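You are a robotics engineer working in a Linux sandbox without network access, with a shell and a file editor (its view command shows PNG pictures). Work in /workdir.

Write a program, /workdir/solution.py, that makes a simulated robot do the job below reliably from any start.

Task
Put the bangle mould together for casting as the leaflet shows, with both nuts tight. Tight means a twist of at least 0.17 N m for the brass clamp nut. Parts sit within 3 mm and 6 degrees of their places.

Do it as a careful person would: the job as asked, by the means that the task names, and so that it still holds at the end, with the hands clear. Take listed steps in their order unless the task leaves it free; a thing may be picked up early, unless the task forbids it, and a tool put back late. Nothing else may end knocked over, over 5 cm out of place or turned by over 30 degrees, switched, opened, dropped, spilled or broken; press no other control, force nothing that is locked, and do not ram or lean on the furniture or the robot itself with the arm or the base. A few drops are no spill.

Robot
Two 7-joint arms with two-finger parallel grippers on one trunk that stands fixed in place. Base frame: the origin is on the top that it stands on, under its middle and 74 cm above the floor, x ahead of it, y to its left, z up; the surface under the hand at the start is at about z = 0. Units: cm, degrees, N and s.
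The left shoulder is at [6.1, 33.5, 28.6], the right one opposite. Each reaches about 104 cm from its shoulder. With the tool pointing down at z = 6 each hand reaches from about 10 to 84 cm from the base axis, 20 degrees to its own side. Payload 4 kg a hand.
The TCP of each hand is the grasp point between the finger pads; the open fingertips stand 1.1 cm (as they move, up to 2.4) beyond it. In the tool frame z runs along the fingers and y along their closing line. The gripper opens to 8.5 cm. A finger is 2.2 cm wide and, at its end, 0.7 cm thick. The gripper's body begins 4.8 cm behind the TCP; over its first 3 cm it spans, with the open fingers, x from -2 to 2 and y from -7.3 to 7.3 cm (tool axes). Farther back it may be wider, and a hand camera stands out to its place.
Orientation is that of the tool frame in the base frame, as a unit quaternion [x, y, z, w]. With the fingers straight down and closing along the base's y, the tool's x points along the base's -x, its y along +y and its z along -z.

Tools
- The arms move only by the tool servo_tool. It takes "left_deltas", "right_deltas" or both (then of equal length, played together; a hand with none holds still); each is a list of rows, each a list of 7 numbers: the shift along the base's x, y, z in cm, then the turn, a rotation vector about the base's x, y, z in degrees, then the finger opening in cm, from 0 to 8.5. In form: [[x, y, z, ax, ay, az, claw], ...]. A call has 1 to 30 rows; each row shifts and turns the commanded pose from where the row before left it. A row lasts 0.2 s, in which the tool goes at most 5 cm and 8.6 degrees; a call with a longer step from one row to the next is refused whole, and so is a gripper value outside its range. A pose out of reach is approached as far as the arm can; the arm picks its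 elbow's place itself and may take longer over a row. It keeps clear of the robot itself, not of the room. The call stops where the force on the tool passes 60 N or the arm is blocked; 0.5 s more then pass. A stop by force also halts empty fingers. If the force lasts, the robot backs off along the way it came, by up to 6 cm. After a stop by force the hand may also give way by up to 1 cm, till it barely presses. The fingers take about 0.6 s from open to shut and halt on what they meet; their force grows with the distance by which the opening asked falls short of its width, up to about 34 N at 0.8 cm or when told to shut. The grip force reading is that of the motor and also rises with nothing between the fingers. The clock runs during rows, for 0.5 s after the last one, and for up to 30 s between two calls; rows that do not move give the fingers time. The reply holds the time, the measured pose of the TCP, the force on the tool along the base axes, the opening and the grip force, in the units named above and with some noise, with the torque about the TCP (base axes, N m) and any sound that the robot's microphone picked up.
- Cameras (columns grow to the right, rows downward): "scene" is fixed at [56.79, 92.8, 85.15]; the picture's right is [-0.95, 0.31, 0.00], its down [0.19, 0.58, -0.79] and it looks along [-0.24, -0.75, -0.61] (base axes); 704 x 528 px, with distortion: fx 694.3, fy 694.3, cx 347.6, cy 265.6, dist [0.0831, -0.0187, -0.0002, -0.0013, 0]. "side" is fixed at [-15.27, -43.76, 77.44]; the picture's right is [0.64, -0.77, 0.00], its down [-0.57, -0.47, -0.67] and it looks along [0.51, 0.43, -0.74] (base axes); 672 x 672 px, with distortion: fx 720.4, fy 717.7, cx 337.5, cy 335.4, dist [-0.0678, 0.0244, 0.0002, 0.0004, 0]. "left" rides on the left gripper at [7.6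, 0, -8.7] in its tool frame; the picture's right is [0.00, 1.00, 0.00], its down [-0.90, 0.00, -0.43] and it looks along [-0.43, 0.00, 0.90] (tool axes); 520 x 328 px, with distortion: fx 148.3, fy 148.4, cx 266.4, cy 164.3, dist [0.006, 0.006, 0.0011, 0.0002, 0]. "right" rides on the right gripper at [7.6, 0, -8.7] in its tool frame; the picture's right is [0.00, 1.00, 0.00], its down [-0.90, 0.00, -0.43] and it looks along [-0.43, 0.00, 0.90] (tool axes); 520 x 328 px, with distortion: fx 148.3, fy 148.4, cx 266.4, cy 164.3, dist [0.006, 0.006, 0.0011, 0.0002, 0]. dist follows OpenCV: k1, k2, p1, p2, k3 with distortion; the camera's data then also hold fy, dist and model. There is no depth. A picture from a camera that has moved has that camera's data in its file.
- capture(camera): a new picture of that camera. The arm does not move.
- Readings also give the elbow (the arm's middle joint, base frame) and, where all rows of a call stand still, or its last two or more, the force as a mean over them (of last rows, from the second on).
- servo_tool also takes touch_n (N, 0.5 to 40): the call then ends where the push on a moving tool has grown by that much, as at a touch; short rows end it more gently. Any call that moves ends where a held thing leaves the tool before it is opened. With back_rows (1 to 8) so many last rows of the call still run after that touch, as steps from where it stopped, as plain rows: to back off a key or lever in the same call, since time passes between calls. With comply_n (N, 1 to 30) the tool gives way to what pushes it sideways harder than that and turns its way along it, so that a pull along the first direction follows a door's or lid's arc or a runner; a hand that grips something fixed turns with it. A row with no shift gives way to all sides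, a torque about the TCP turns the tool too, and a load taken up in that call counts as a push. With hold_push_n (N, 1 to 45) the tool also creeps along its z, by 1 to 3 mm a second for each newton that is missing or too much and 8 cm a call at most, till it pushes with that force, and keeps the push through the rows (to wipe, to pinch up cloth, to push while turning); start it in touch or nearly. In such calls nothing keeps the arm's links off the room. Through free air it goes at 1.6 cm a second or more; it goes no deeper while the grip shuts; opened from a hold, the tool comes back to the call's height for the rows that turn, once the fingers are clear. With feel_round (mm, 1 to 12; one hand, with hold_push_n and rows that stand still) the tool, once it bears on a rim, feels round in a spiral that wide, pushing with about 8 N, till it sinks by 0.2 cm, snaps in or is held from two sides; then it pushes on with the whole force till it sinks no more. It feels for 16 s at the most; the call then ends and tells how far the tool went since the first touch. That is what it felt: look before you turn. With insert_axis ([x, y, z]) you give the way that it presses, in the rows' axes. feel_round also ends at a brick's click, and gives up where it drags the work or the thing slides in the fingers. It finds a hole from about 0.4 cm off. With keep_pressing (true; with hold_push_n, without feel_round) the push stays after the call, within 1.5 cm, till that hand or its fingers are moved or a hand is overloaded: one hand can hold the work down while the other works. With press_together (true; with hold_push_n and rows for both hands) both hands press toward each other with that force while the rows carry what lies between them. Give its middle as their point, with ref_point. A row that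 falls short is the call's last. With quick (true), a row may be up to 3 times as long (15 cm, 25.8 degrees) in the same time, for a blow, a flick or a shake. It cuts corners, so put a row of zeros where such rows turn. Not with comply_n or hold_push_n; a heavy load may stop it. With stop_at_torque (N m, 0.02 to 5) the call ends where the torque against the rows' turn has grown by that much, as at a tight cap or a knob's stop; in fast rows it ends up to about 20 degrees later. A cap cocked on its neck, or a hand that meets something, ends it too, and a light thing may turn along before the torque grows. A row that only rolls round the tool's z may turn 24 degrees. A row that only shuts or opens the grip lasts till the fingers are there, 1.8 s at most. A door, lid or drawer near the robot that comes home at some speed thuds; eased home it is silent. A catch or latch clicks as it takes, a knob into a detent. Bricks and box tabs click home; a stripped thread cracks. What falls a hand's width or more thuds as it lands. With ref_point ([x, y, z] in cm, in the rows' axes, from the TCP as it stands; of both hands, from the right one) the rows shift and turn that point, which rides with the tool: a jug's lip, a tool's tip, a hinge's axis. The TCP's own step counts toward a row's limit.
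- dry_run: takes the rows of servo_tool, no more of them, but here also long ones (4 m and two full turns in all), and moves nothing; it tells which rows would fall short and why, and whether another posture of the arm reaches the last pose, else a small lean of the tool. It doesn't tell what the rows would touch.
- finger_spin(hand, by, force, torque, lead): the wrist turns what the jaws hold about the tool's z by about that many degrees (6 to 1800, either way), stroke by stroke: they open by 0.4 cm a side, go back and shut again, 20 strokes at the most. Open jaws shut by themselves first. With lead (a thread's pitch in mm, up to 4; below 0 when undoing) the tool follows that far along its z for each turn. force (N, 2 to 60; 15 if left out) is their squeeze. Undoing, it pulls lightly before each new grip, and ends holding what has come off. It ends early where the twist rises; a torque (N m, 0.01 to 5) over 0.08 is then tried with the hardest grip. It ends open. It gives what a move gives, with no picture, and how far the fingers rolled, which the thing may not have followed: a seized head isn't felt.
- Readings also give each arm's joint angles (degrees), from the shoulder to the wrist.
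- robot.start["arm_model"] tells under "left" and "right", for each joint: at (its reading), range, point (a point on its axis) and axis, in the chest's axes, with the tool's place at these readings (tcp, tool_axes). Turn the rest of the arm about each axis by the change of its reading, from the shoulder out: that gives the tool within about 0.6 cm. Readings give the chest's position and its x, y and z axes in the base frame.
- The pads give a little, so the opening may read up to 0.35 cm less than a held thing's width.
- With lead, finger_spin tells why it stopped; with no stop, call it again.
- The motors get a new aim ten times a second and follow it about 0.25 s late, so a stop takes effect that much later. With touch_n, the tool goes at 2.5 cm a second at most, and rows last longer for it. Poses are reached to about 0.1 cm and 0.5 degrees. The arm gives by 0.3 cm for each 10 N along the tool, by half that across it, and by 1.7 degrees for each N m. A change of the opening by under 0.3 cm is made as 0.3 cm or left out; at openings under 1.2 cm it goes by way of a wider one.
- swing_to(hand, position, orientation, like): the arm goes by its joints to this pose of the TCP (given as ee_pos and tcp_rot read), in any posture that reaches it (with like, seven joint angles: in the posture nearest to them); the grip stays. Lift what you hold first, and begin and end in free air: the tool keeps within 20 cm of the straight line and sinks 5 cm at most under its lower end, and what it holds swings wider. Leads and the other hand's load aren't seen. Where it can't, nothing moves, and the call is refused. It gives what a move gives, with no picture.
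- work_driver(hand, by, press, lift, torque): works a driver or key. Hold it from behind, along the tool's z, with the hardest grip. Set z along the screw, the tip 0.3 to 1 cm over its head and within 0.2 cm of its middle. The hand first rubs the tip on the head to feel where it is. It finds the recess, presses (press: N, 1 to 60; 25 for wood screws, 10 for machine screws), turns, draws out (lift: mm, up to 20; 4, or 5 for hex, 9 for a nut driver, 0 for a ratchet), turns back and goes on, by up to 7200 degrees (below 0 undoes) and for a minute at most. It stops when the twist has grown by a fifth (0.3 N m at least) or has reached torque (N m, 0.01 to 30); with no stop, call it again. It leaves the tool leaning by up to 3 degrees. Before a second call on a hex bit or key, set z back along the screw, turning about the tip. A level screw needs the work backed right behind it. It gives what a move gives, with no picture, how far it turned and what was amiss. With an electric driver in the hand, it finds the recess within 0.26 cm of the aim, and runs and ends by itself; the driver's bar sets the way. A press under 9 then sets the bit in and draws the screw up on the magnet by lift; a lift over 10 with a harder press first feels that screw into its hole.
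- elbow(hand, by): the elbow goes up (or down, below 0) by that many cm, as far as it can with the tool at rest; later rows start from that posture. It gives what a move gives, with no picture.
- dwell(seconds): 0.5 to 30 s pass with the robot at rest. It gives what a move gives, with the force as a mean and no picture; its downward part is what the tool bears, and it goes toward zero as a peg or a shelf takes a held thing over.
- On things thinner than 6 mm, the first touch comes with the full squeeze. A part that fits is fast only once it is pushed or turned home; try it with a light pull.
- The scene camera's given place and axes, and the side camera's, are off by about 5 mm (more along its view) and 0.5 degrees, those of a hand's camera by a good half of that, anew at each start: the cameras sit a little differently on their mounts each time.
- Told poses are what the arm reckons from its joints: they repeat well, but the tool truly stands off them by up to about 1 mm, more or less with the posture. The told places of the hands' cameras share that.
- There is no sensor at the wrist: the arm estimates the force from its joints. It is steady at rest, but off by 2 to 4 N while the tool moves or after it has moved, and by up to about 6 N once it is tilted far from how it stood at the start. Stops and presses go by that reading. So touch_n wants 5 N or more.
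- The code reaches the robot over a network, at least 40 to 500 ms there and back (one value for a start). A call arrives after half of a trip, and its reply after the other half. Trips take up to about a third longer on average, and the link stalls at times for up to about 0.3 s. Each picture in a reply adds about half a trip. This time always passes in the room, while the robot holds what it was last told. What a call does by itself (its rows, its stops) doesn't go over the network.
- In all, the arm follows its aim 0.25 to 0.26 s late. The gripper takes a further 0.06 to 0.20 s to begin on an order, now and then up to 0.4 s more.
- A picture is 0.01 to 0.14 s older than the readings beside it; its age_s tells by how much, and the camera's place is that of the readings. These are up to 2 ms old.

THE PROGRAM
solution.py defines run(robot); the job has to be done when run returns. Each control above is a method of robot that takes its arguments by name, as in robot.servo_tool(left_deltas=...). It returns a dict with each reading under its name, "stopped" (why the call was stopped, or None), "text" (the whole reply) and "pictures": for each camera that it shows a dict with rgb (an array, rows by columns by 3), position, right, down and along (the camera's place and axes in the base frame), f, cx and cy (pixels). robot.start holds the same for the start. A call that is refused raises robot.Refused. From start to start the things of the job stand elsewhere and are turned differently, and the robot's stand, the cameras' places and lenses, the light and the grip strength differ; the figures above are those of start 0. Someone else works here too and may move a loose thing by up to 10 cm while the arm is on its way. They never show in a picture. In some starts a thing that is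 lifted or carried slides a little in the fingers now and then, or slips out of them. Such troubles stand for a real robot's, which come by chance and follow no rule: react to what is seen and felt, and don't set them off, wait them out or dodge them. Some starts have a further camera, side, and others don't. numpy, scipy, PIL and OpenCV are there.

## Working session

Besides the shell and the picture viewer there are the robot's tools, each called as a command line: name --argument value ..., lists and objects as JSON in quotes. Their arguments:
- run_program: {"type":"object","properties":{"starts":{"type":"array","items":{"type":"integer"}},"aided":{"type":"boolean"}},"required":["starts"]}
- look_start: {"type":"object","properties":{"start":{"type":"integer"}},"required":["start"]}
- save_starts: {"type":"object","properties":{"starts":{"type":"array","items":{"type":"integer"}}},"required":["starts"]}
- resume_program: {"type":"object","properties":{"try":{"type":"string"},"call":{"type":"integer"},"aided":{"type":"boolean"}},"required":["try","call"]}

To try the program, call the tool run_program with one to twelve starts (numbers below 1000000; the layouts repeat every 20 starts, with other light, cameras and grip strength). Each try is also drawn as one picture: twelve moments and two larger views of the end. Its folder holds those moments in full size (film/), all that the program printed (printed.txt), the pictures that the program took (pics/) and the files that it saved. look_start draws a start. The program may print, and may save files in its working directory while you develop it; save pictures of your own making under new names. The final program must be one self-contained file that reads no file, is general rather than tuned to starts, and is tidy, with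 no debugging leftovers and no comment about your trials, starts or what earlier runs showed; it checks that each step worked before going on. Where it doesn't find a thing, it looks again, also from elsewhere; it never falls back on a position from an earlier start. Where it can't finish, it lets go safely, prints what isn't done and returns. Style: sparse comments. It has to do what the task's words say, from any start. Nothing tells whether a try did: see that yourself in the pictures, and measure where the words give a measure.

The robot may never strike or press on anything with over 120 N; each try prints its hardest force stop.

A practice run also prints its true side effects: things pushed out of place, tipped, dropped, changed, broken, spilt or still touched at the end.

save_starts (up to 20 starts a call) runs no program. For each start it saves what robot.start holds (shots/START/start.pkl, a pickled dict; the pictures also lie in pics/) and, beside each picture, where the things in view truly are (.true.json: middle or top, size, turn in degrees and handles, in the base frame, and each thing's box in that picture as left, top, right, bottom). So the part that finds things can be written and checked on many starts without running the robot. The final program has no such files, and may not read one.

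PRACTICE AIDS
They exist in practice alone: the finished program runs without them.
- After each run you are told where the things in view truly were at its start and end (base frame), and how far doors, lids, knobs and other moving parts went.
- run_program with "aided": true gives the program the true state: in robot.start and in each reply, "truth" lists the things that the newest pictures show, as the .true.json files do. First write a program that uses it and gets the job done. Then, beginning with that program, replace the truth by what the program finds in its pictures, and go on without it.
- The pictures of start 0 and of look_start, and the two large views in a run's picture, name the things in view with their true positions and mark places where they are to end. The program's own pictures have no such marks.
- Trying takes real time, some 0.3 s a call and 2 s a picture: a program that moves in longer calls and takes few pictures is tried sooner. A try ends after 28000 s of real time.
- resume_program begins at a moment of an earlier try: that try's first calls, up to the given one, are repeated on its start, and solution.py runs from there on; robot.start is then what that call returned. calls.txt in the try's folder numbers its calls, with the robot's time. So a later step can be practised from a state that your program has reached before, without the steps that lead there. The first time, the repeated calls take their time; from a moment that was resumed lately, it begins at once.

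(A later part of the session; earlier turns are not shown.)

```bash
cd /workdir && cat src/f_job.py
```

```text
# ---------------------------------------------------------------- the job

STEPS = [CORE, SHELL, SHELL, PLATE, NUT, NUT, VENT, CONE]
WORK_AREA = np.array([[9.0, -55.0], [54.0, 55.0]])
SURFACES = (0.3, 1.3, 3.2)
PITCH, NUT_START = 0.1, 0.63


class Seat:
    """Where a part belongs on another. Its foot engages at the height entry, and is let go short of its place."""

    def __init__(self, on, at, turned, entry, short=0.0):
        self.on, self.at, self.turned, self.entry, self.short = on, np.array(at, float), turned, entry, short

    @property
    def p(self):
        return self.on.at(self.at)

    @property
    def yaw(self):
        return self.on.yaw + self.turned

    def holds(self, part):
        """Whether the part sits here; a nut may still stand high on its stud, a shell be askew on it."""
        anchor = np.array([STUD * (part.kind is SHELL), 0, 0])
        off = part.at(anchor) - self.p - turn([0, 0, self.yaw]) @ anchor
        return (np.hypot(*off[:2]) < 0.35 and -0.4 < off[2] < (0.85 if part.kind is NUT else 0.3)
                and part.R[2, 2] > (0.997 if part.kind.big else 0.98)
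                and (part.kind.round or abs(wrap(part.yaw - self.yaw)) < 15))


class Job(Bench):

    def fitted(self, kind):
        return [part for part in self.parts if part.kind is kind and part.fitted]

    def loose(self, kind):
        return [part for part in self.parts if part.kind is kind and not part.fitted]

    def seats(self, kind):
        """The free places for a part of this kind."""
        on = (self.fitted(PLATE) or self.fitted(BASE))[0]
        if kind is CORE:
            return [Seat(on, BASE_TOP * UP, 0, 2.25)]
        if kind is SHELL:
            turns = [first.yaw - on.yaw + 180 for first in self.fitted(SHELL)] or [0, 180]
            return [Seat(on, STUD * (np.round(heading(by)) - heading(by)) + BASE_TOP * UP, by, STUD_TOP, SHELL.depth + 0.15)
                    for by in turns]
        if kind is PLATE:
            return [Seat(on, (BASE_TOP + 2) * UP, by, 6.5) for by in (0, 180)]
        if kind is NUT:
            seats = [Seat(on, (x, 0, 0.8), 0, STUD_TOP, NUT_START) for x in (STUD, -STUD)]
            return [seat for seat in seats if all(np.linalg.norm(seat.p - nut.p) > 3 for nut in self.fitted(NUT))]
        return [Seat(on, (VENT_PORT if kind is VENT else CONE_PORT) - 0.73 * UP, 0, PLATE_TOP)]

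    # looking

    def look(self, arm):
        view = View(arm, self.robot.capture(camera=arm.side)['pictures'][arm.side])
        if arm.load:
            self.check_load(arm, view)
            view = view.without([arm.load.part])
        return view

    def check_load(self, arm, view):
        """Follow a held part that has slid or swung in the fingers."""
        load, kind = arm.load, arm.load.kind
        if not arm.holds(kind.width):
            raise Trouble(f'the {kind.name} slipped out')
        p, R = load.seen or (load.p, load.R)
        fits, sideways = [], 0.03 if load.seen and load.sure else 0.3
        for slid, swung, hinge in ((0, 0, 0), (0, 0, 5), (0.6, 0, 0), (0.6, 0, 5), (0, 10, 5), (0, -10, 5)):
            body = Body(kind.shape, arm.p + arm.R @ p, arm.R @ R, (sideways, 0.1, 0.5, 0.5, hinge, 0.5), frame(arm.pose[3], 0))
            body.pivot = load.pinch
            body.p, body.R = body.moved(np.array([0, 0, slid, 0, swung, 0]))
            fit([body], [view], (5, 4, 3, 2, 2))
            fits.append((body.match - (0.04 if kind.big else 0.1) * bool(hinge) - 0.05 * bool(slid or swung), body))
            if hinge and body.match > 0.7:
                break
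        body = max(fits, key=lambda option: option[0])[1]
        shift = ((body.at(load.pinch) - arm.p) @ arm.R - p - R @ load.pinch) * [1, 0, 1]
        swing = Rot.from_matrix(arm.R.T @ body.R @ R.T).as_rotvec(degrees=True) * [0, 1, 0]
        changed = np.linalg.norm(shift) > 0.15 or abs(swing[1]) > (1.2 if kind.big else 2.5)
        note('   in hand', shift, swing[1].round(1), f'{body.match:.2f}', 'CHANGED' * bool(changed and load.seen), np.round([f[1].match for f in fits], 2))
        if body.match > 0.5 and (changed or not load.seen):
            def moved(p, R):
                return p + R @ load.pinch + shift - turn(swing) @ R @ load.pinch, turn(swing) @ R
            if load.seen or not load.sure:
                load.p, load.R = moved(load.p, load.R)
            p, R = moved(p, R)
        load.seen = p, R
        load.follow(arm.p, arm.R)

    def inspect(self, arm, pose, joints):
        """Look at what lies under the pose from both sides, and then from just above it."""
        near = [part.heights.max() for part in self.parts
                if np.linalg.norm(part.middle - pose[:3]) < 25 and not (arm.load and part is arm.load.part)]
        hover = raised(pose, max(5, max(near, default=0) + 1.5 - self.lowest(arm, pose[None, :3], frame(*pose[3:])[None])))
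        poses = np.array([hover + np.r_[9 * heading(pose[3] + way), 0, 0] for way in (40, -40, 90, -90, 0, 135, -135)])
        angles = arm.reach(poses, joints)
        cost = strain(angles) + np.arange(7) + 50 * (self.clearance(arm, angles, 8.5, arm.load and arm.load.part) < 1)
        ways = [way for way in cost.argsort()[:2] if cost[way] < 50]
        self.travel(arm, *((poses[ways[0]], angles[ways[0]]) if ways else (hover, arm.reach(hover, joints)[0])))
        views = [self.look(arm)]
        for stop in [*poses[ways[1:]], hover]:
            arm.go(stop, 2.5)
            views.append(self.look(arm))
        return views

    def survey(self, sideways=False):
        """Pictures of the whole work area."""
        views = []
        for arm in self.arms:
            arm.claw = 8.5
            for x, y, z in ((26, 4, 22), (26, 19, 22), (28, 34, 25)):
                pose = np.array([x, y * arm.sign, z, 180 - 75 * sideways * arm.sign, 0], float)
                self.travel(arm, pose, arm.postures(pose[None])[0])
                views.append(self.look(arm))
        return views

    def calibrate(self, arm, views):
        """Measure how the camera sits on the hand, from four sides of a flat part."""
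        views = [view for view in views if view.arm is arm]
        parts = locate(SHELL, views, WORK_AREA, SURFACES[:1], 2) + locate(PLATE, views, WORK_AREA, SURFACES[:1])
        parts, bases = [part for part in parts if part.level], locate(BASE, views, WORK_AREA, [0])
        if not parts or not bases:
            return
        self.front = max(part.middle[0] for part in parts + bases) + 7
        part = min(parts, key=lambda part: np.linalg.norm(part.middle - [30, 18 * arm.sign, 0]))
        out, close = part.middle - arm.shoulder, []
        spot = arm.shoulder + heading(bearing(out)) * max(25.5, np.hypot(*out[:2])) + 9 * UP
        for way in (45, 135, 225, 315):
            pose = np.r_[spot, bearing(out) + way, 0]
            self.travel(arm, pose, arm.postures(pose[None])[0])
            close.append(self.look(arm))
        part.freedom = np.array([1, 1, 0, 0, 0, 5.0])
        fit([part], close, (12, 10, 8, 6, 4, 3), calibrate=True)
        part.freedom[2] = 0.5
        fit([part, bases[0]], views + close, (4, 3, 2, 2), calibrate=True)
        note('   height', part.p, part.match, bases[0].match, arm.mount)
        part.p[2], part.freedom[2] = 0.5 * (part.p[2] > 0.25), 0
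        fit([part], close, (4, 3, 2, 2), calibrate=True)
        note('calib', arm.side, arm.mount, part.p, part.yaw, part.match)
        arm.calibrated = part.match > 0.7
        arm.mount = arm.mount * arm.calibrated

    def track(self, views):
        """Bring the pose of the mould, and of the shells while they show, up to date."""
        mould = [part for part in self.parts if part.fitted]
        guide = (self.fitted(PLATE) or self.fitted(BASE))[0]
        poses = [(part.p, part.R) for part in mould]
        p, R = guide.p, guide.R

        def carry(to):
            change = to.R @ R.T
            for part, (old_p, old_R) in zip(mould, poses):
                part.p, part.R = to.p + change @ (old_p - p), change @ old_R

        def guesses():
            yield Part(guide.kind, p, R)
            for guess in level_guesses(guide.kind, views, around(p, 16), [p[2]], 4):
                yield Part(guide.kind, guess.p, guess.R @ turn([0, 0, 180 * (guess.R[:, 0] @ R[:, 0] < 0)]))

        matches = []
        for guess in guesses():
            carry(guess)
            bare = [view.without([part for part in mould if part.p[2] > p[2]]) for view in views]
            fit([guess], bare, (5, 4, 3, 2, 2))
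            note('   track', guide.kind.name, guess.p - p, f'{guess.yaw - bearing(R[:, 0]):.2f} m{guess.match:.2f} s{guess.seen:.2f}')
            matches.append(guess.match)
            if guess.match > 0.55:
                carry(guess)
                break
        else:
            carry(Part(guide.kind, p, R))
            if matches[0] < max(0.35, max(matches) - 0.05):
                raise Trouble('the mould is not to be seen')
        for shell in self.fitted(SHELL) if guide.kind is BASE else ():
            trial = Body(SHELL.shape, shell.p, shell.R, (0.1, 0.1, 0, 0, 0, 5))
            trial.pivot = np.array([STUD, 0, 0])
            fit([trial], views, (8, 6, 4, 3, 2, 2))
            note('   shell', (trial.p - guide.p) @ guide.R, f'{wrap(2 * (trial.yaw - guide.yaw)) / 2:.2f} m{trial.match:.2f}')
            if trial.match > 0.55:
                shell.p, shell.R = trial.p, trial.R

    def take_stock(self, views):
        """Find the mould and all parts that are still loose."""
        if self.fitted(BASE):
            self.track(views)
        parts = [part for part in self.parts if part.fitted] or locate(BASE, views, WORK_AREA, [0])
        for kind in dict.fromkeys(STEPS) if parts else ():
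            missing = STEPS.count(kind) - len(self.fitted(kind))
            if missing:
                parts += locate(kind, [view.without(self.fitted(kind)) for view in views], WORK_AREA, SURFACES, missing)
        self.parts = parts
        self.front = max([self.front] + [part.middle[0] + 6 for part in parts])
        self.sides = max([self.sides] + [abs(part.middle[1]) + 6 for part in parts])

    def spot(self, part, views):
        """Find the part again, close up; the record of it is replaced or struck out."""
        kind = part.kind
        others = [other for other in self.parts if other.kind is kind and other is not part]
        hints = [Part(kind, part.p + high * UP, part.R) for high in (0, 1.2)] if part.upright else []
        found = locate(kind, [view.without(others) for view in views], around(part.middle, 13),
                       {0.3, round(part.heights.min(), 1)}, hints=hints)
        self.parts.remove(part)
        if not found:
            raise Trouble(f'the {kind.name} is not where it was')
        for surface in (0.0, 0.5):
            if found[0].level and abs(found[0].p[2] - surface) < 0.2:
                found[0].p[2] = surface
        found[0].shifted = part.shifted
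        self.parts.insert(0, found[0])
        return found[0]

    def begin(self):
        """Clear the view, calibrate both cameras and find the base."""
        for arm in self.arms:
            arm.go(raised(arm.aim, max(1, 31 - arm.p[2])))
        for arm in self.arms + self.arms:
            if abs(arm.joints - self.rest(arm)[1]).max() > 30:
                with contextlib.suppress(Trouble):
                    arm.swing(*self.rest(arm))
        for attempt in range(4):
            with contextlib.suppress(Trouble):
                note('SURVEY', attempt)
                views = self.survey(attempt % 2)
                for arm in self.arms:
                    if not arm.calibrated:
                        self.calibrate(arm, views)
                if all(arm.calibrated for arm in self.arms):
                    self.take_stock(views)
            if self.parts:
                return
        raise Trouble('the mould and its parts were not found')

    # handling

    def pick(self, arm, part, grip):
        """Take the part and lift it; tells whether the fingers got well down round it."""
        kind = part.kind
        arm.claw = kind.opening
        arm.go(np.r_[grip[:2], arm.aim[2], grip[3:]], 2.0)
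        arm.play(arm.still(2))
        left = arm.lower(raised(grip, 1.0), 0.5)
        left = left + 1.0 if left else arm.lower(grip if part.upright else raised(grip, -0.15), 0.25)
        if left > part.handle()[1] + (-0.5 if part.upright else 0.05):
            self.blocked.append(grip)
            raise Trouble(f'something is in the way of the {kind.name}')
        if left:
            arm.go(raised(arm.aim, 0.1))
        arm.grip(kind.width - 1.0)
        if not arm.holds(kind.width):
            arm.grip(kind.opening)
            raise Trouble(f'the fingers missed the {kind.name}')
        arm.load = Load(part, arm.p, arm.R)
        arm.load.home = arm.aim, arm.joints
        if part.level and kind.big and part.p[2] < 0.7:
            self.vacated.append(arm.load.origin)
        if part.level:
            self.look(arm)
        arm.go(raised(arm.aim, 2.5), 1.0)
        self.look(arm)
        return part.upright or part.shifted or left < 0.5

    def let_go(self, arm, press_to=None):
        """Open and rise clear; if a pose is given, first press the part down with the fingertips as far as that."""
        kind, arm.load = arm.load.kind, None
        arm.grip(kind.width + 0.8)
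        if press_to is not None:
            arm.go(raised(arm.aim, kind.depth + 0.7), 1.0)
            arm.grip(kind.width - 0.9)
            note('   pressed', arm.lower(press_to, 0.2), arm.p[2] - press_to[2])
        arm.go(raised(arm.aim, 4.5), 1.0)
        arm.claw = 8.5

    def set_down(self, arm, pose, joints):
        above = raised(pose, 2.5)
        self.travel(arm, above, arm.reach(above, joints)[0])
        arm.lower(raised(pose, -0.3), 0.3)
        arm.load.follow(arm.p, arm.R)
        self.let_go(arm)

    def shift(self, arm):
        """Put the load down so that it is better to take."""
        load, options = arm.load, [(100.0, *arm.load.home)]
        for yaws in EVERY_WAY.reshape(8, -1):
            cost, pose, joints = self.landing(arm, load, None, yaws)
            if np.isfinite(cost):
                load.follow(pose[:3], frame(*pose[3:]))
                options.append((cost + min(50, self.plan(load.part, self.seats(load.kind)[-1])[0]), pose, joints))
        load.part.shifted = True
        self.set_down(arm, *min(options, key=lambda option: option[0])[1:])

    def free_hands(self):
        """Put down whatever is still held, and strike out what has been lost."""
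        for arm in self.arms:
            if arm.load and arm.holds(arm.load.kind.width):
                self.shift(arm)
            elif arm.load:
                self.parts.remove(arm.load.part)
                arm.load = None

    def insert(self, arm, seat, yaw):
        """Lower the load into its seat, trying round about wherever it lands short; tells whether it went in."""
        load, kind = arm.load, arm.load.kind
        arm.go(load.over(seat.p * [1, 1, 0] + (seat.entry + 0.8) * UP, yaw)[0], 1.0)
        beyond, ledge = 0.0 if kind is SHELL else 0.7, seat.entry
        centre, shift, twist, tries = np.zeros(3), np.zeros(3), 0.0, 0
        for count in range(24):
            if count % 6 < 2:
                self.look(arm)
            goal = load.over(seat.p + shift + (seat.short - beyond) * UP, yaw + twist)[0]
            arm.go(np.r_[goal[:2], arm.aim[2], goal[3:]], 1.0)
            high = arm.lower(goal, 0.2) - beyond
            note('   lowered', count, round(high, 2), shift, twist)
            if high < 0.2:
                return high > -0.5
            foot, tries = seat.p[2] + seat.short + high, tries + 1
            if foot < ledge - 0.22:
                centre, ledge, tries = shift, foot, 1
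            if kind is SHELL and foot < BASE_TOP + 2.15:
                # A horn rests on the other shell: draw back against the stud and try it turned a little.
                shift, twist = centre + 0.08 * heading(seat.yaw), 0.8 * (tries // 2 % 5) * (-1) ** tries
                arm.go(raised(arm.aim, 0.17), 1.0)
                continue
            threaded = ledge < seat.entry - 0.5
            shift = centre + (0.08 if threaded else 0.075 * np.sqrt(tries)) * heading(137.5 * tries)
            twist = 0.5 * (tries // 2 % 4) * (-1) ** tries * (threaded and kind is PLATE)
            arm.go(raised(arm.aim, 0.3), 1.0)
        return False

    def place(self, arm, seat):
        """Carry the load to the seat and leave it there; gives the seat as last seen and the tool's pose and joints."""
        load = arm.load
        for _ in range(3):
            cost, pose, joints = self.landing(arm, load, seat)
            if not np.isfinite(cost):
                break
            expected = seat.p
            self.track(self.inspect(arm, pose, joints))
            seat = min(self.seats(load.kind), key=lambda new: np.linalg.norm(new.p - seat.p) + abs(wrap(new.yaw - seat.yaw)))
            yaw = pose[3] if load.kind.round else load.yaw_for(seat.yaw)
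            note('PLACE', load.kind.name, pose, joints)
            if np.linalg.norm(seat.p - expected) < 1 and abs(load.lean - pose[4]) < 5 and self.insert(arm, seat, yaw):
                askew = wrap(2 * seat.turned) / 2
                if abs(askew) > 1:
                    arm.go(arm.aim - [0, 0, 0, askew, 0])
                self.let_go(arm, raised(arm.aim, -0.6) if load.kind is SHELL else None)
                load.part.p, load.part.R = seat.p + NUT_START * (load.kind is NUT) * UP, turn([0, 0, seat.yaw])
                return pose, joints
        raise Trouble(f'the {load.kind.name} does not go into its place')

    def settled(self, part):
        """Count the part as fitted if it sits in one of its places."""
        for seat in self.seats(part.kind):
            if seat.holds(part):
                part.fitted, part.R = True, turn([0, 0, part.yaw])
                part.p[2] = part.p[2] if part.kind is NUT else seat.p[2]
        return part.fitted

    def next_move(self, kind):
        """The next part, its seat (none if it has to be shifted first), the hand, the grip and the joint angles."""
        parts, seats, centre = self.loose(kind), self.seats(kind), self.fitted(BASE)[0].p
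        parts = [part for part in parts if np.linalg.norm(part.middle - centre) < 9] or parts
        plans = {(part, seat): self.plan(part, seat) for part in parts for seat in seats}

        def total(move):
            later = [plan[0] for other, plan in plans.items() if not set(other) & set(move)]
            return plans[move][0] + 0.9 * min(later + [50])

        move = min(plans, key=total)
        direct, part = np.isfinite(plans[move][0]), move[0]
        if direct and (kind.round or part.shifted or part.R[2, 2] > 0.998):
            return *move, *plans[move][1:]
        beside = [other for other in self.parts if not other.fitted and other not in parts
                  and np.linalg.norm(other.middle - part.middle) < 7]
        for other in [part] if direct else parts + beside:
            cost, *plan = self.plan(other, None)
            if np.isfinite(cost):
                return other, None, *plan
        if direct:
            return *move, *plans[move][1:]
        raise Trouble(f'no hand can take the {kind.name} where it is')

    def attempt(self, kind):
        """One go at bringing a part of this kind into its place."""
        for sideways in (False, True):
            if len(self.loose(kind) + self.fitted(kind)) < STEPS.count(kind):
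                self.take_stock(self.survey(sideways))
        if any(self.settled(part) for part in self.loose(kind)):
            return
        if not self.loose(kind):
            raise Trouble(f'the {kind.name} is not to be found')
        expected, seat, arm, grip, joints = self.next_move(kind)
        note('PICK', expected.kind.name, arm.side, grip, joints, 'RELAY' * (not seat))
        part = self.spot(expected, self.inspect(arm, grip, joints))
        if part.kind is kind and self.settled(part):
            return
        axis = 2 if part.kind.round else 0
        if np.linalg.norm(part.middle - expected.middle) > 1 or part.R[:, axis] @ expected.R[:, axis] < 0.97:
            raise Trouble(f'the {kind.name} keeps moving')
        askew = bearing(part.R[:, axis]) - bearing(expected.R[:, axis]) if abs(part.R[2, axis]) < 0.9 else 0
        if not self.pick(arm, part, part.grips(np.array([grip[3] + askew]), grip[4])[0]) or not seat:
            self.shift(arm)
            raise Trouble(f'the {kind.name} lies awkwardly')
        last = self.place(arm, seat)
        try:
            part.fitted = True
            views = self.inspect(arm, *last)
            self.track(views)
        except Trouble:
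            self.parts.remove(part)
            raise
        part.fitted = False
        if not self.settled(self.spot(part, views)):
            raise Trouble(f'the {kind.name} did not stay in its place')

    def persist(self, step, *arguments):
        for _ in range(12):
            try:
                self.free_hands()
                return step(*arguments)
            except Trouble as trouble:
                note('TROUBLE', trouble)
                last = trouble
        raise last

    def tighten(self, nut):
        """Spin a nut down its stud till the twist rises, and see that it sits on the plate."""
        best = (np.inf,)
        for arm, ahead in itertools.product(self.arms, (-80, -95, -65)):
            stroke = nut.grips(bearing(nut.p - arm.shoulder) + ahead - np.array([0, 80, 160]), 0)
            joints = arm.postures(stroke)[::6]
            cost = strain(joints).sum() + 20 * max(0, 0.5 - self.clearance(arm, joints, 3.8, nut).min())
            best = min(best, (cost, arm, stroke[0], joints[0]), key=lambda option: option[0])
        if len(best) == 1:
            raise Trouble('no hand can turn the nut')
        _, arm, pose, joints = best
        note('SPIN', arm.side, pose, joints)
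        high = self.nut_height(nut, self.inspect(arm, pose, joints))
        arm.claw = 3.8
        arm.go(np.r_[nut.p[:2], arm.aim[2:]], 2.0)
        arm.play(arm.still(2))
        for call, torque in enumerate((0.27, 0.27, 0.27, 0.27, 0.21)):
            level = PLATE_TOP + max(0.0, high) + NUT.hold[2] - 0.9 + tip_reach(NUT.width)
            if call:
                arm.go(np.r_[arm.aim[:2], level, arm.aim[3:]])
            elif arm.lower(np.r_[arm.aim[:2], level, arm.aim[3:]], 0.4):
                raise Trouble('the fingers do not get round the nut')
            before = arm.p[2]
            stopped = arm.call('finger_spin', hand=arm.side, by=1800, force=15, torque=torque, lead=10 * PITCH)
            high, arm.aim, arm.claw = high - (before - arm.p[2]), arm.pose, 3.8
            if stopped:
                break
        arm.go(raised(arm.aim, 4.5), 1.0)
        arm.claw = 8.5
        if self.nut_height(nut, self.inspect(arm, pose, joints)) > 0.25 or 'twist' not in (stopped or ''):
            raise Trouble('a nut is not tight')

    def nut_height(self, nut, views):
        """How far the nut stands above the plate."""
        self.track(views)
        fits = [polish(Part(NUT, np.r_[nut.p[:2], PLATE_TOP + high], np.eye(3)), views, [view.stencil(NUT) for view in views])
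                for high in (0, NUT_START)]
        seen = max(fits, key=lambda part: part.rating)
        note('   nut', seen.p - nut.p, seen.p[2], f'{seen.rating:.2f}')
        if seen.rating < LIKELY or np.linalg.norm((seen.p - nut.p)[:2]) > 0.5:
            raise Trouble('a nut is not to be seen on its stud')
        nut.p = seen.p
        return nut.p[2] - PLATE_TOP

    def assemble(self):
        self.begin()
        for kind in STEPS:
            self.persist(self.attempt, kind)
            if kind is NUT:
                for nut in self.fitted(NUT):
                    self.persist(self.tighten, nut)


def run(robot):
    job = Job(robot)
    try:
        job.assemble()
        print('The mould is put together and both nuts are tight.')
    except Trouble as trouble:
        print(f'Not finished: {trouble}.')
    with contextlib.suppress(Trouble):
        job.persist(lambda: [job.park(arm) for arm in job.arms])
```

```bash
cd /workdir && cat src/e_find.py src/b_vision.py
```

```text
# ---------------------------------------------------------------- finding parts

SURE, LIKELY = 0.65, 0.4


def distinct(guesses, count, apart):
    """The best of the (score, place, ...) guesses that are not near a better one."""
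    kept = []
    for guess in sorted(guesses, key=lambda guess: -guess[0]):
        if len(kept) < count and all(np.linalg.norm((guess[1] - other[1])[:2]) > apart for other in kept):
            kept.append(guess)
    return kept


def around(point, radius):
    return point[:2] + np.array([[-radius], [radius]])


def edge_field(views, grid, channels):
    """The directions of the edges that the pictures show at the grid's points, as doubled angles."""
    field, count = 0, 0
    for view in views:
        pixels = view.project(grid)
        seen = cv2.erode(view.sample(view.clear, pixels), np.ones((7, 7))) > 0.99
        dy, dx = np.gradient(cv2.GaussianBlur(view.sample(view.rgb, pixels), (0, 0), 1.1) @ channels.T, axis=(0, 1))
        edge = ((dx + 1j * dy) ** 2).sum(-1)
        field, count = field + seen * edge / (abs(edge) + 12), count + seen
    field = field / np.maximum(count, 1)
    return np.stack([field.real, field.imag], -1).astype(np.float32)


def level_guesses(kind, views, area, heights, count):
    """Level poses at which the part's top face has edges all round."""
    points, tangents = kind.shape.outline(1000 * UP + 0.1)
    guesses, cell = [], 0.25 if kind.big else 0.12
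    rim = int(np.hypot(*(points - kind.middle)[:, :2].T).max() / cell) + 4
    xs, ys = (np.arange(low - rim * cell, high + rim * cell, cell) for low, high in area.T)
    for z in heights:
        grid = np.stack(np.meshgrid(xs, ys, z + np.percentile(points[:, 2], 75)), -1)[:, :, 0]
        field = edge_field(views, grid, kind.shape.channels)
        for yaw in [0] if kind.round else range(0, 360 if kind is SHELL else 180, 4):
            R = turn([0, 0, yaw])
            column, row, _ = np.round((points - kind.middle) @ R.T / cell).astype(int).T + rim
            doubled = 2 * np.radians(bearing((tangents @ R.T).T))
            kernel = np.zeros((2 * rim + 1, 2 * rim + 1, 2), np.float32)
            np.add.at(kernel, (row, column), -np.c_[np.cos(doubled), np.sin(doubled)] / len(points))
            score = cv2.matchTemplate(field, kernel, cv2.TM_CCORR)
            for i, j in np.argwhere((score > 0.15) & (score == cv2.dilate(score, np.ones((15, 15))))):
                guesses.append((score[i, j], np.array([xs[j + rim], ys[i + rim], z + kind.middle[2]]), R))
    return [Part(kind, middle - R @ kind.middle, R) for _, middle, R in distinct(guesses, count, 6 * cell)]


def overlap(part, stencils):
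    """How well the part's outline covers its colour, in the pictures that glare has spoilt least."""
    shares = []
    for view in stencils:
        shape = view.paint(part.hulls())
        if (shape & view.clear).sum() > 0.5 * shape.sum() > 0:
            near = (cv2.dilate(shape.astype(np.uint8), np.ones((13, 13))) > 0) & view.clear
            shares.append((shape & view.mask & near).sum() / ((shape | view.mask) & near).sum())
    return np.mean(np.sort(shares)[len(shares) // 3:]) if shares else 0.0


def colour_spots(kind, stencils, area, count):
    """Places at which the pictures agree on the part's colour."""
    masks, spots = [(view.mask & view.clear).astype(np.uint8) for view in stencils], []
    for view, mask in zip(stencils, masks):
        _, _, stats, centres = cv2.connectedComponentsWithStats(mask)
        for centre in centres[1:][np.argsort(-stats[1:, 4])[:10]]:
            spots.append(view.at_height(np.tile(centre, (28, 1)), np.linspace(0.6, 7.4, 28)))
    spots = np.reshape(spots, (-1, 3))
    spots = spots[((spots[:, :2] > area[0]) & (spots[:, :2] < area[1])).all(1)]
    for _ in range(count if len(spots) else 0):
        votes, seen = 0, 1.0
        for view, mask in zip(stencils, masks):
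            pixels = view.project(spots)
            votes += np.sqrt(view.sample(cv2.GaussianBlur(np.float32(mask), (0, 0), 3 * kind.width ** 0.5), pixels))
            seen += view.sample(view.clear, pixels)
        spot = spots[(votes / seen).argmax()]
        if (votes / seen).max() < 0.15:
            return
        yield spot
        for view, mask in zip(stencils, masks):
            mask[view.paint([spot + kind.points - kind.middle], 4)] = 0


def turned_guesses(kind, stencils, spot):
    """The attitudes in which the part covers its colour best at the spot; a round one either end first."""
    tilts = [(0, 0), (180, 0)] + [(tilt, way) for tilt in ((35, 85) if kind.round else (20, 45))
                                  for way in range(0, 360, 24 if kind.round else 60)]
    turns = [turn(tilt * heading(way)) @ turn([0, 0, yaw]) for tilt, way in tilts
             for yaw in ([0] if kind.round else range(0, 360, 24))]
    parts = sorted((Part(kind, spot - R @ kind.middle, R) for R in turns), key=lambda part: -overlap(part, stencils))
    guesses, rests, half = [], np.array([0, 76 if kind is CONE else 90, 180]), kind.hold / 2
    for part in parts[:5]:
        part.pivot, part.freedom = kind.middle, np.array([1, 1, 1, 20, 20, 20])
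        fit([part], stencils, (10, 8, 6, 4, 3))
        if not kind.round:
            guesses.append(part)
        for axis in (part.R[:, 2], -part.R[:, 2]) if kind.round else ():
            tilt = rests[abs(rests - np.degrees(np.arccos(axis[2]))).argmin()]
            R = turn(tilt * heading(bearing(axis) + 90))
            if all(other.R[:, 2] @ R[:, 2] < 0.98 for other in guesses):
                guesses.append(Part(kind, part.at(half) - R @ half, R))
    return guesses


def polish(guess, views, stencils):
    """The guess fitted to the pictures, and rated. It stays level unless a tilt fits clearly better."""
    kind, fits = guess.kind, [guess]
    for tilt in [0] if kind is BASE else [0, 15]:
        part = Part(kind, fits[-1].p, fits[-1].R)
        part.pivot, part.freedom = kind.middle, np.array([1, 1, 0.7 * (kind is not BASE), tilt, tilt, 10])
        fit([part], views, (6, 4, 3, 2, 2) if kind.big else (4, 3, 2, 2))
        sunk = max(0.0, -0.3 - part.heights.min())
        part.cover = overlap(part, stencils)
        part.rating = part.match + (0.2 if kind.big else 0.5) * (part.cover - 0.8) - 0.06 * bool(tilt) - sunk / 2
        part.rating *= part.seen > 0.15
        fits.append(part)
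    return max(fits[1:], key=lambda part: part.rating)


def face_ports(plate, views):
    """Turn the plate's frame round if the larger, darker port lies on the wrong side."""
    def shade(port):
        hole = np.concatenate([arc(port, radius, 12)[0] for radius in (0.15, 0.27, 0.36)])
        pixels = [view.project(plate.at(np.r_[hole, arc(port, 0.75, 12)[0]])) for view in views]
        blues = np.array([view.sample(view.rgb[..., 2], at) for view, at in zip(views, pixels)])
        seen = np.array([view.sample(view.clear, at).min() > 0.99 for view, at in zip(views, pixels)])
        return blues[:, :len(hole)].mean(1) / np.maximum(np.median(blues[:, len(hole):], 1), 1), seen

    (large, seen), (small, also_seen) = shade(CONE_PORT), shade(VENT_PORT)
    note('   ports', large, small, seen & also_seen)
    if (large - small)[seen & also_seen].sum() > 0:
        plate.R = plate.R @ turn([0, 0, 180])


def locate(kind, views, area, heights, count=1, hints=()):
    """Up to so many parts of a kind within the area (two corners), the surest first."""
    stencils = [view.stencil(kind) for view in views]
    found = [polish(hint, views, stencils) for hint in hints]

    def best(least):
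        rated = [(part.rating, part.middle, part) for part in found if part.rating > least]
        return [part for _, _, part in distinct(rated, count, 2.0)]

    if kind.big:
        found += [polish(guess, views, stencils) for guess in level_guesses(kind, views, area, heights, count + 2)]
    for spot in colour_spots(kind, stencils, area, count + 1) if kind is not BASE else ():
        if len(best(SURE)) == count:
            break
        levels = np.arange(0, max(1.0, spot[2] - kind.middle[2] + 1), 0.5)
        here = [polish(guess, views, stencils) for guess in level_guesses(kind, views, around(spot, 2), levels, 2)]
        if not any(part.rating > SURE for part in here):
            here += [polish(guess, views, stencils) for guess in turned_guesses(kind, stencils, spot)]
        found += here
    note('   locate', kind.name, *[f'{g.at(kind.middle)} t{np.degrees(np.arccos(min(1, g.R[2, 2]))):.0f} y{g.yaw if g.upright else bearing(g.R[:, 2]):.1f} r{g.rating:.2f} m{g.match:.2f} c{g.cover:.2f};' for g in sorted(found, key=lambda g: -g.rating)[:count + 1]])
    for part in best(LIKELY) if kind is PLATE else ():
        face_ports(part, views)
    return best(LIKELY)


# ---------------------------------------------------------------- cameras

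CAMERA_AT = np.array([7.62, 0.0, -8.65])
CAMERA_AXES = turn([0, -25.5, 0]) @ turn([0, 0, 90])


def box(xs, ys, zs):
    return np.array([(x, y, z) for x in xs for y in ys for z in zs], float)


class View:
    """A picture of a hand camera, with the tool's pose when it was taken."""

    def __init__(self, arm, picture):
        self.arm, self.tool_p, self.opening = arm, arm.p, arm.opening
        told = np.array([picture[k] for k in ('right', 'down', 'along')], float).T
        self.tool_R = Rot.from_matrix(told @ CAMERA_AXES.T).as_matrix()
        self.rgb = np.asarray(picture['rgb'], np.float32)
        self.focal = np.array([picture['f'], picture.get('fy', picture['f'])], float)
        self.centre = np.array([picture['cx'], picture['cy']], float)
        self.dist = np.array(picture.get('dist', np.zeros(5)), float)
        self.clear = ~self.hand()
        logs = np.log(cv2.GaussianBlur(self.rgb, (0, 0), 0.7) + 4)
        tint = logs[..., ::2] - logs[..., 1:2]
        palm = self.paint([self.tool_p + box((-2, 2), (-3, 3), (-8, -5.5)) @ self.tool_R.T])
        self.red, self.blue = (tint - np.median(tint[palm], 0)).transpose(2, 0, 1)
        self.light = self.rgb.min(2) / np.percentile(self.rgb.min(2)[self.clear], 80)

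    def camera(self, mount=None):
        mount = self.arm.mount if mount is None else mount
        return (self.tool_p + self.tool_R @ (CAMERA_AT + mount[:3]), self.tool_R @ turn(mount[3:]) @ CAMERA_AXES)

    def project(self, points, mount=None):
        eye, axes = self.camera(mount)
        local = (points - eye) @ axes
        flat = np.clip(local[..., :2] / np.maximum(local[..., 2:], 0.01), -4, 4)
        x, y, (k1, k2, p1, p2, k3) = flat[..., 0], flat[..., 1], self.dist
        r = x * x + y * y
        return self.centre + self.focal * np.stack([x * k + 2 * p1 * x * y + p2 * (r + 2 * x * x),
                                                    y * k + 2 * p2 * x * y + p1 * (r + 2 * y * y)], -1)

    def at_height(self, pixels, z):
        flat = cv2.undistortPoints(((np.reshape(pixels, (-1, 1, 2)) - self.centre) / self.focal),
                                   np.eye(3), self.dist)[:, 0]
        eye, axes = self.camera()
        rays = np.c_[flat, np.ones(len(flat))] @ axes.T
        return eye + rays * ((z - eye[2]) / np.minimum(rays[:, 2], -0.01))[:, None]

    def paint(self, hulls, grow=0):
        mask = np.zeros(self.rgb.shape[:2], np.uint8)
        for hull in hulls:
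            pixels = np.round(self.project(hull) * 8).astype(np.int32)
            cv2.fillConvexPoly(mask, cv2.convexHull(pixels), 1, shift=3)
        return cv2.dilate(mask, cv2.getStructuringElement(cv2.MORPH_ELLIPSE, (2 * grow + 1,) * 2)) > 0

    def without(self, parts):
        """This view, less what the parts cover."""
        view = copy.copy(self)
        view.clear = self.clear & ~self.paint([hull for part in parts for hull in part.hulls()], 2)
        return view

    def stencil(self, kind):
        """This view with white where the picture has that kind of part's colour, and black elsewhere."""
        view = copy.copy(self)
        view.mask = cv2.morphologyEx(kind.colour(self).astype(np.uint8), cv2.MORPH_OPEN, np.ones((3, 3))) > 0
        view.rgb = view.mask[..., None] * np.float32([255, 200, 0])
        return view

    def hand(self):
        """Where the gripper covers the picture."""
        half, tip = self.opening / 2, tip_reach(self.opening)
        hulls = [box((-2, 2), (-4, 4), (-8, -4.9))]
        for s in (-1, 1):
            hulls += [np.r_[box((-1.1, 1.1), (s * half, s * (half + 0.7)), (tip,)),
                            box((-1.1, 1.1), (s * half, s * (half + 1.45)), (tip - 0.8, tip - 3.8))],
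                      np.r_[box((-1.4, 1.4), (s * half, s * (half + 2.4)), (tip - 3.9,)),
                            box((-2, 2), (s * 0.5, s * 7.3), (-7.5,))]]
        hulls = [self.tool_p + hull @ self.tool_R.T for hull in hulls]
        return self.paint(hulls, 2 if self.arm.calibrated else 14)

    def sample(self, image, pixels):
        pixels = np.asarray(pixels, np.float32)
        grid = pixels.reshape(-1, 1, 2) if pixels.ndim == 2 else pixels
        values = cv2.remap(image.astype(np.float32), grid, None, cv2.INTER_LINEAR)
        return values.reshape(pixels.shape[:-1] + image.shape[2:])

    def edges(self, points, tangents, reach, channels):
        """The picture's edges next to the projected points: places, normals and which were found."""
        pixels = self.project(points)
        along = unit(self.project(points + 0.01 * tangents) - pixels)
        normals = along[:, ::-1] * [1, -1]
        offsets = np.arange(-reach - 2, reach + 2.01, 0.25)
        lines = pixels[:, None] + normals[:, None] * offsets[:, None]
        profile = np.mean([self.sample(self.rgb, lines + k * along[:, None]) for k in (-0.7, 0, 0.7)], 0)
        slope = 4 * np.linalg.norm(gaussian_filter1d(profile @ channels.T, 2.5, axis=1, order=1), axis=2)
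        open_ = self.sample(self.clear, lines) > 0.99
        peak = (slope >= np.roll(slope, 1, 1)) & (slope > np.roll(slope, -1, 1)) & (abs(offsets) <= reach) & open_
        row, best = np.arange(len(pixels)), (peak * slope * np.exp(-(offsets / reach) ** 2)).argmax(1)
        before, top, after = slope[row, best - 1], slope[row, best], slope[row, best + 1]
        shift = offsets[best] + 0.125 * (before - after) / np.minimum(before - 2 * top + after, -1e-6)
        seen = self.sample(self.clear, pixels) > 0.99
        return pixels + normals * shift[:, None], normals, seen & peak[row, best] & (top > 4), seen


# ---------------------------------------------------------------- shapes

def line(a, b, trim=0.25):
    a, b = np.array(a, float), np.array(b, float)
    length = np.linalg.norm(b - a)
    steps = np.linspace(trim, length - trim, max(2, int(length / 0.35)))
    return a + unit(b - a) * steps[:, None], np.tile(unit(b - a), (len(steps), 1))


def arc(centre, radius, count, start=0, end=360):
    angles = np.radians(start + (end - start) * (np.arange(count) + 0.5) / count)
    c, s = np.cos(angles), np.sin(angles)
    return centre + radius * np.c_[c, s, 0 * c], np.c_[-s, c, 0 * c]


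def joined(curves):
    return tuple(np.concatenate(part) for part in zip(*curves))


def rectangle(a, b, z):
    corners = [(a, -b, z), (a, b, z), (-a, b, z), (-a, -b, z)]
    return [line(corners[i - 1], corners[i], 0.4) for i in range(4)]


class Flat:
    """A part that is known by the edges of its top face."""

    def __init__(self, curves, channels=np.eye(3)):
        self.points, self.tangents = joined(curves)
        self.channels = np.array(channels, float)

    def outline(self, eye):
        return self.points, self.tangents


class Turned:
    """A part that is round about its z, from (radius, z) pairs; rings are edges on top faces."""

    def __init__(self, profile, rings=(), channels=np.eye(3)):
        self.channels = np.array(channels, float)
        self.radii, self.levels = np.array(profile, float).T
        self.rings, self.height = rings, self.levels[-1]

    def covers(self, eye, points, before=False):
        """Whether the sight lines through the points meet the part."""
        rays = unit(points - eye)
        span = np.hypot(self.height, 2 * self.radii.max())
        depth = np.linspace(-span, -0.15 if before else span, 160)
        path = points[:, None] + rays[:, None] * depth[:, None]
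        radius = np.interp(path[..., 2], self.levels, self.radii, left=-1, right=-1)
        return (np.hypot(path[..., 0], path[..., 1]) < radius).any(1)

    def outline(self, eye):
        curves = [arc([0, 0, z], r, int(14 + 14 * r)) for r, z in zip(self.radii, self.levels)]
        for r0, z0, r1, z1 in zip(self.radii, self.levels, self.radii[1:], self.levels[1:]):
            if z1 - z0 > 0.3:
                cosine = (r0 + (r1 - r0) * (eye[2] - z0) / (z1 - z0)) / max(np.hypot(*eye[:2]), 1e-6)
                for side in (-1, 1) if abs(cosine) < 0.98 else ():
                    out = heading(bearing(eye) + side * np.degrees(np.arccos(cosine)))
                    a, b = r0 * out + z0 * UP, r1 * out + z1 * UP
                    steps = np.linspace(0.15, 0.85, int((z1 - z0) / 0.2) + 1)[:, None]
                    curves.append((a + (b - a) * steps, np.tile(unit(b - a), (len(steps), 1))))
        points, tangents = joined(curves)
        across = 0.05 * unit(np.cross(tangents, points - eye))
        keep = ~(self.covers(eye, points + across) & self.covers(eye, points - across))
        curves = [(points[keep], tangents[keep])]
        for r, z in self.rings:
            if unit(eye - z * UP)[2] > 0.45:
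                points, tangents = arc([0, 0, z], r, int(14 + 14 * r))
                keep = ~self.covers(eye, points + 0.02 * UP, before=True)
                curves.append((points[keep], tangents[keep]))
        return joined(curves)


class Body:
    """A shape at a pose, with the freedom (cm, degrees, along the given axes) that a fit leaves it."""

    def __init__(self, shape, p, R, freedom=(2, 2, 0, 0, 0, 20), axes=None):
        self.shape, self.p, self.R = shape, np.array(p, float), np.array(R, float)
        self.freedom, self.axes = np.array(freedom, float), np.eye(3) if axes is None else axes
        self.pivot, self.match, self.seen = np.zeros(3), 0.0, 0.0

    @property
    def yaw(self):
        return bearing(self.R[:, 0])

    def at(self, point):
        return self.p + np.asarray(point, float) @ self.R.T

    def moved(self, change):
        R = turn(self.axes @ change[3:]) @ self.R
        return self.at(self.pivot) + self.axes @ change[:3] - R @ self.pivot, R


def fit(bodies, views, reaches=(6, 4, 3, 2, 2), calibrate=False):
    """Shift the bodies (and the camera's mount) till their edges lie on those of the pictures."""
    arm = views[0].arm
    spread = np.concatenate([b.freedom for b in bodies] + [np.array([1, 1, 1, 0.5, 0.5, 0.5]) * calibrate])
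    free, state, mount = np.flatnonzero(spread), np.zeros(len(spread)), arm.mount

    def misses(state, k, view, points, targets, normals):
        p, R = bodies[k].moved(state[6 * k:6 * k + 6])
        seen_from = view.arm.mount if view.arm is not arm else mount + state[-6:]
        return ((view.project(p + points @ R.T, seen_from) - targets) * normals).sum(1)

    for reach in reaches:
        pairs, totals = [], np.zeros((len(bodies), 2))
        for k, body in enumerate(bodies):
            p, R = body.moved(state[6 * k:6 * k + 6])
            for view in views:
                points, tangents = body.shape.outline((view.camera()[0] - p) @ R)
                targets, normals, found, seen = view.edges(p + points @ R.T, tangents @ R.T, reach, body.shape.channels)
                totals[k] += seen.sum(), len(seen)
                if found.any():
                    pairs.append((k, view, points[found], targets[found], normals[found]))
        slopes = []
        for pair in pairs:
            base, slope = misses(state, *pair), np.zeros((len(pair[2]), len(state)))
            for i in free[(free // 6 == pair[0]) | (free >= len(state) - 6)]:
                slope[:, i] = (misses(state + 1e-3 * np.eye(len(state))[i], *pair) - base) / 1e-3
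            slopes.append(slope[:, free])
        for _ in range(4 if pairs else 0):
            miss, slope = np.concatenate([misses(state, *pair) for pair in pairs]), np.concatenate(slopes)
            weight = 2 / (1 + (miss / max(0.35, reach / 5)) ** 2)
            state[free] -= np.linalg.solve(slope.T @ (slope * weight[:, None]) + np.diag(spread[free] ** -2.0),
                                           slope.T @ (weight * miss) + state[free] / spread[free] ** 2)
        arm.mount = mount + state[-6:]
    hits = np.zeros(len(bodies))
    for pair in pairs:
        hits[pair[0]] += np.exp(-0.5 * (misses(state, *pair) / 0.6) ** 2).sum()
    for k, body in enumerate(bodies):
        body.p, body.R = body.moved(state[6 * k:6 * k + 6])
        body.match, body.seen = hits[k] / max(totals[k, 0], 8), totals[k, 0] / totals[k, 1]
```

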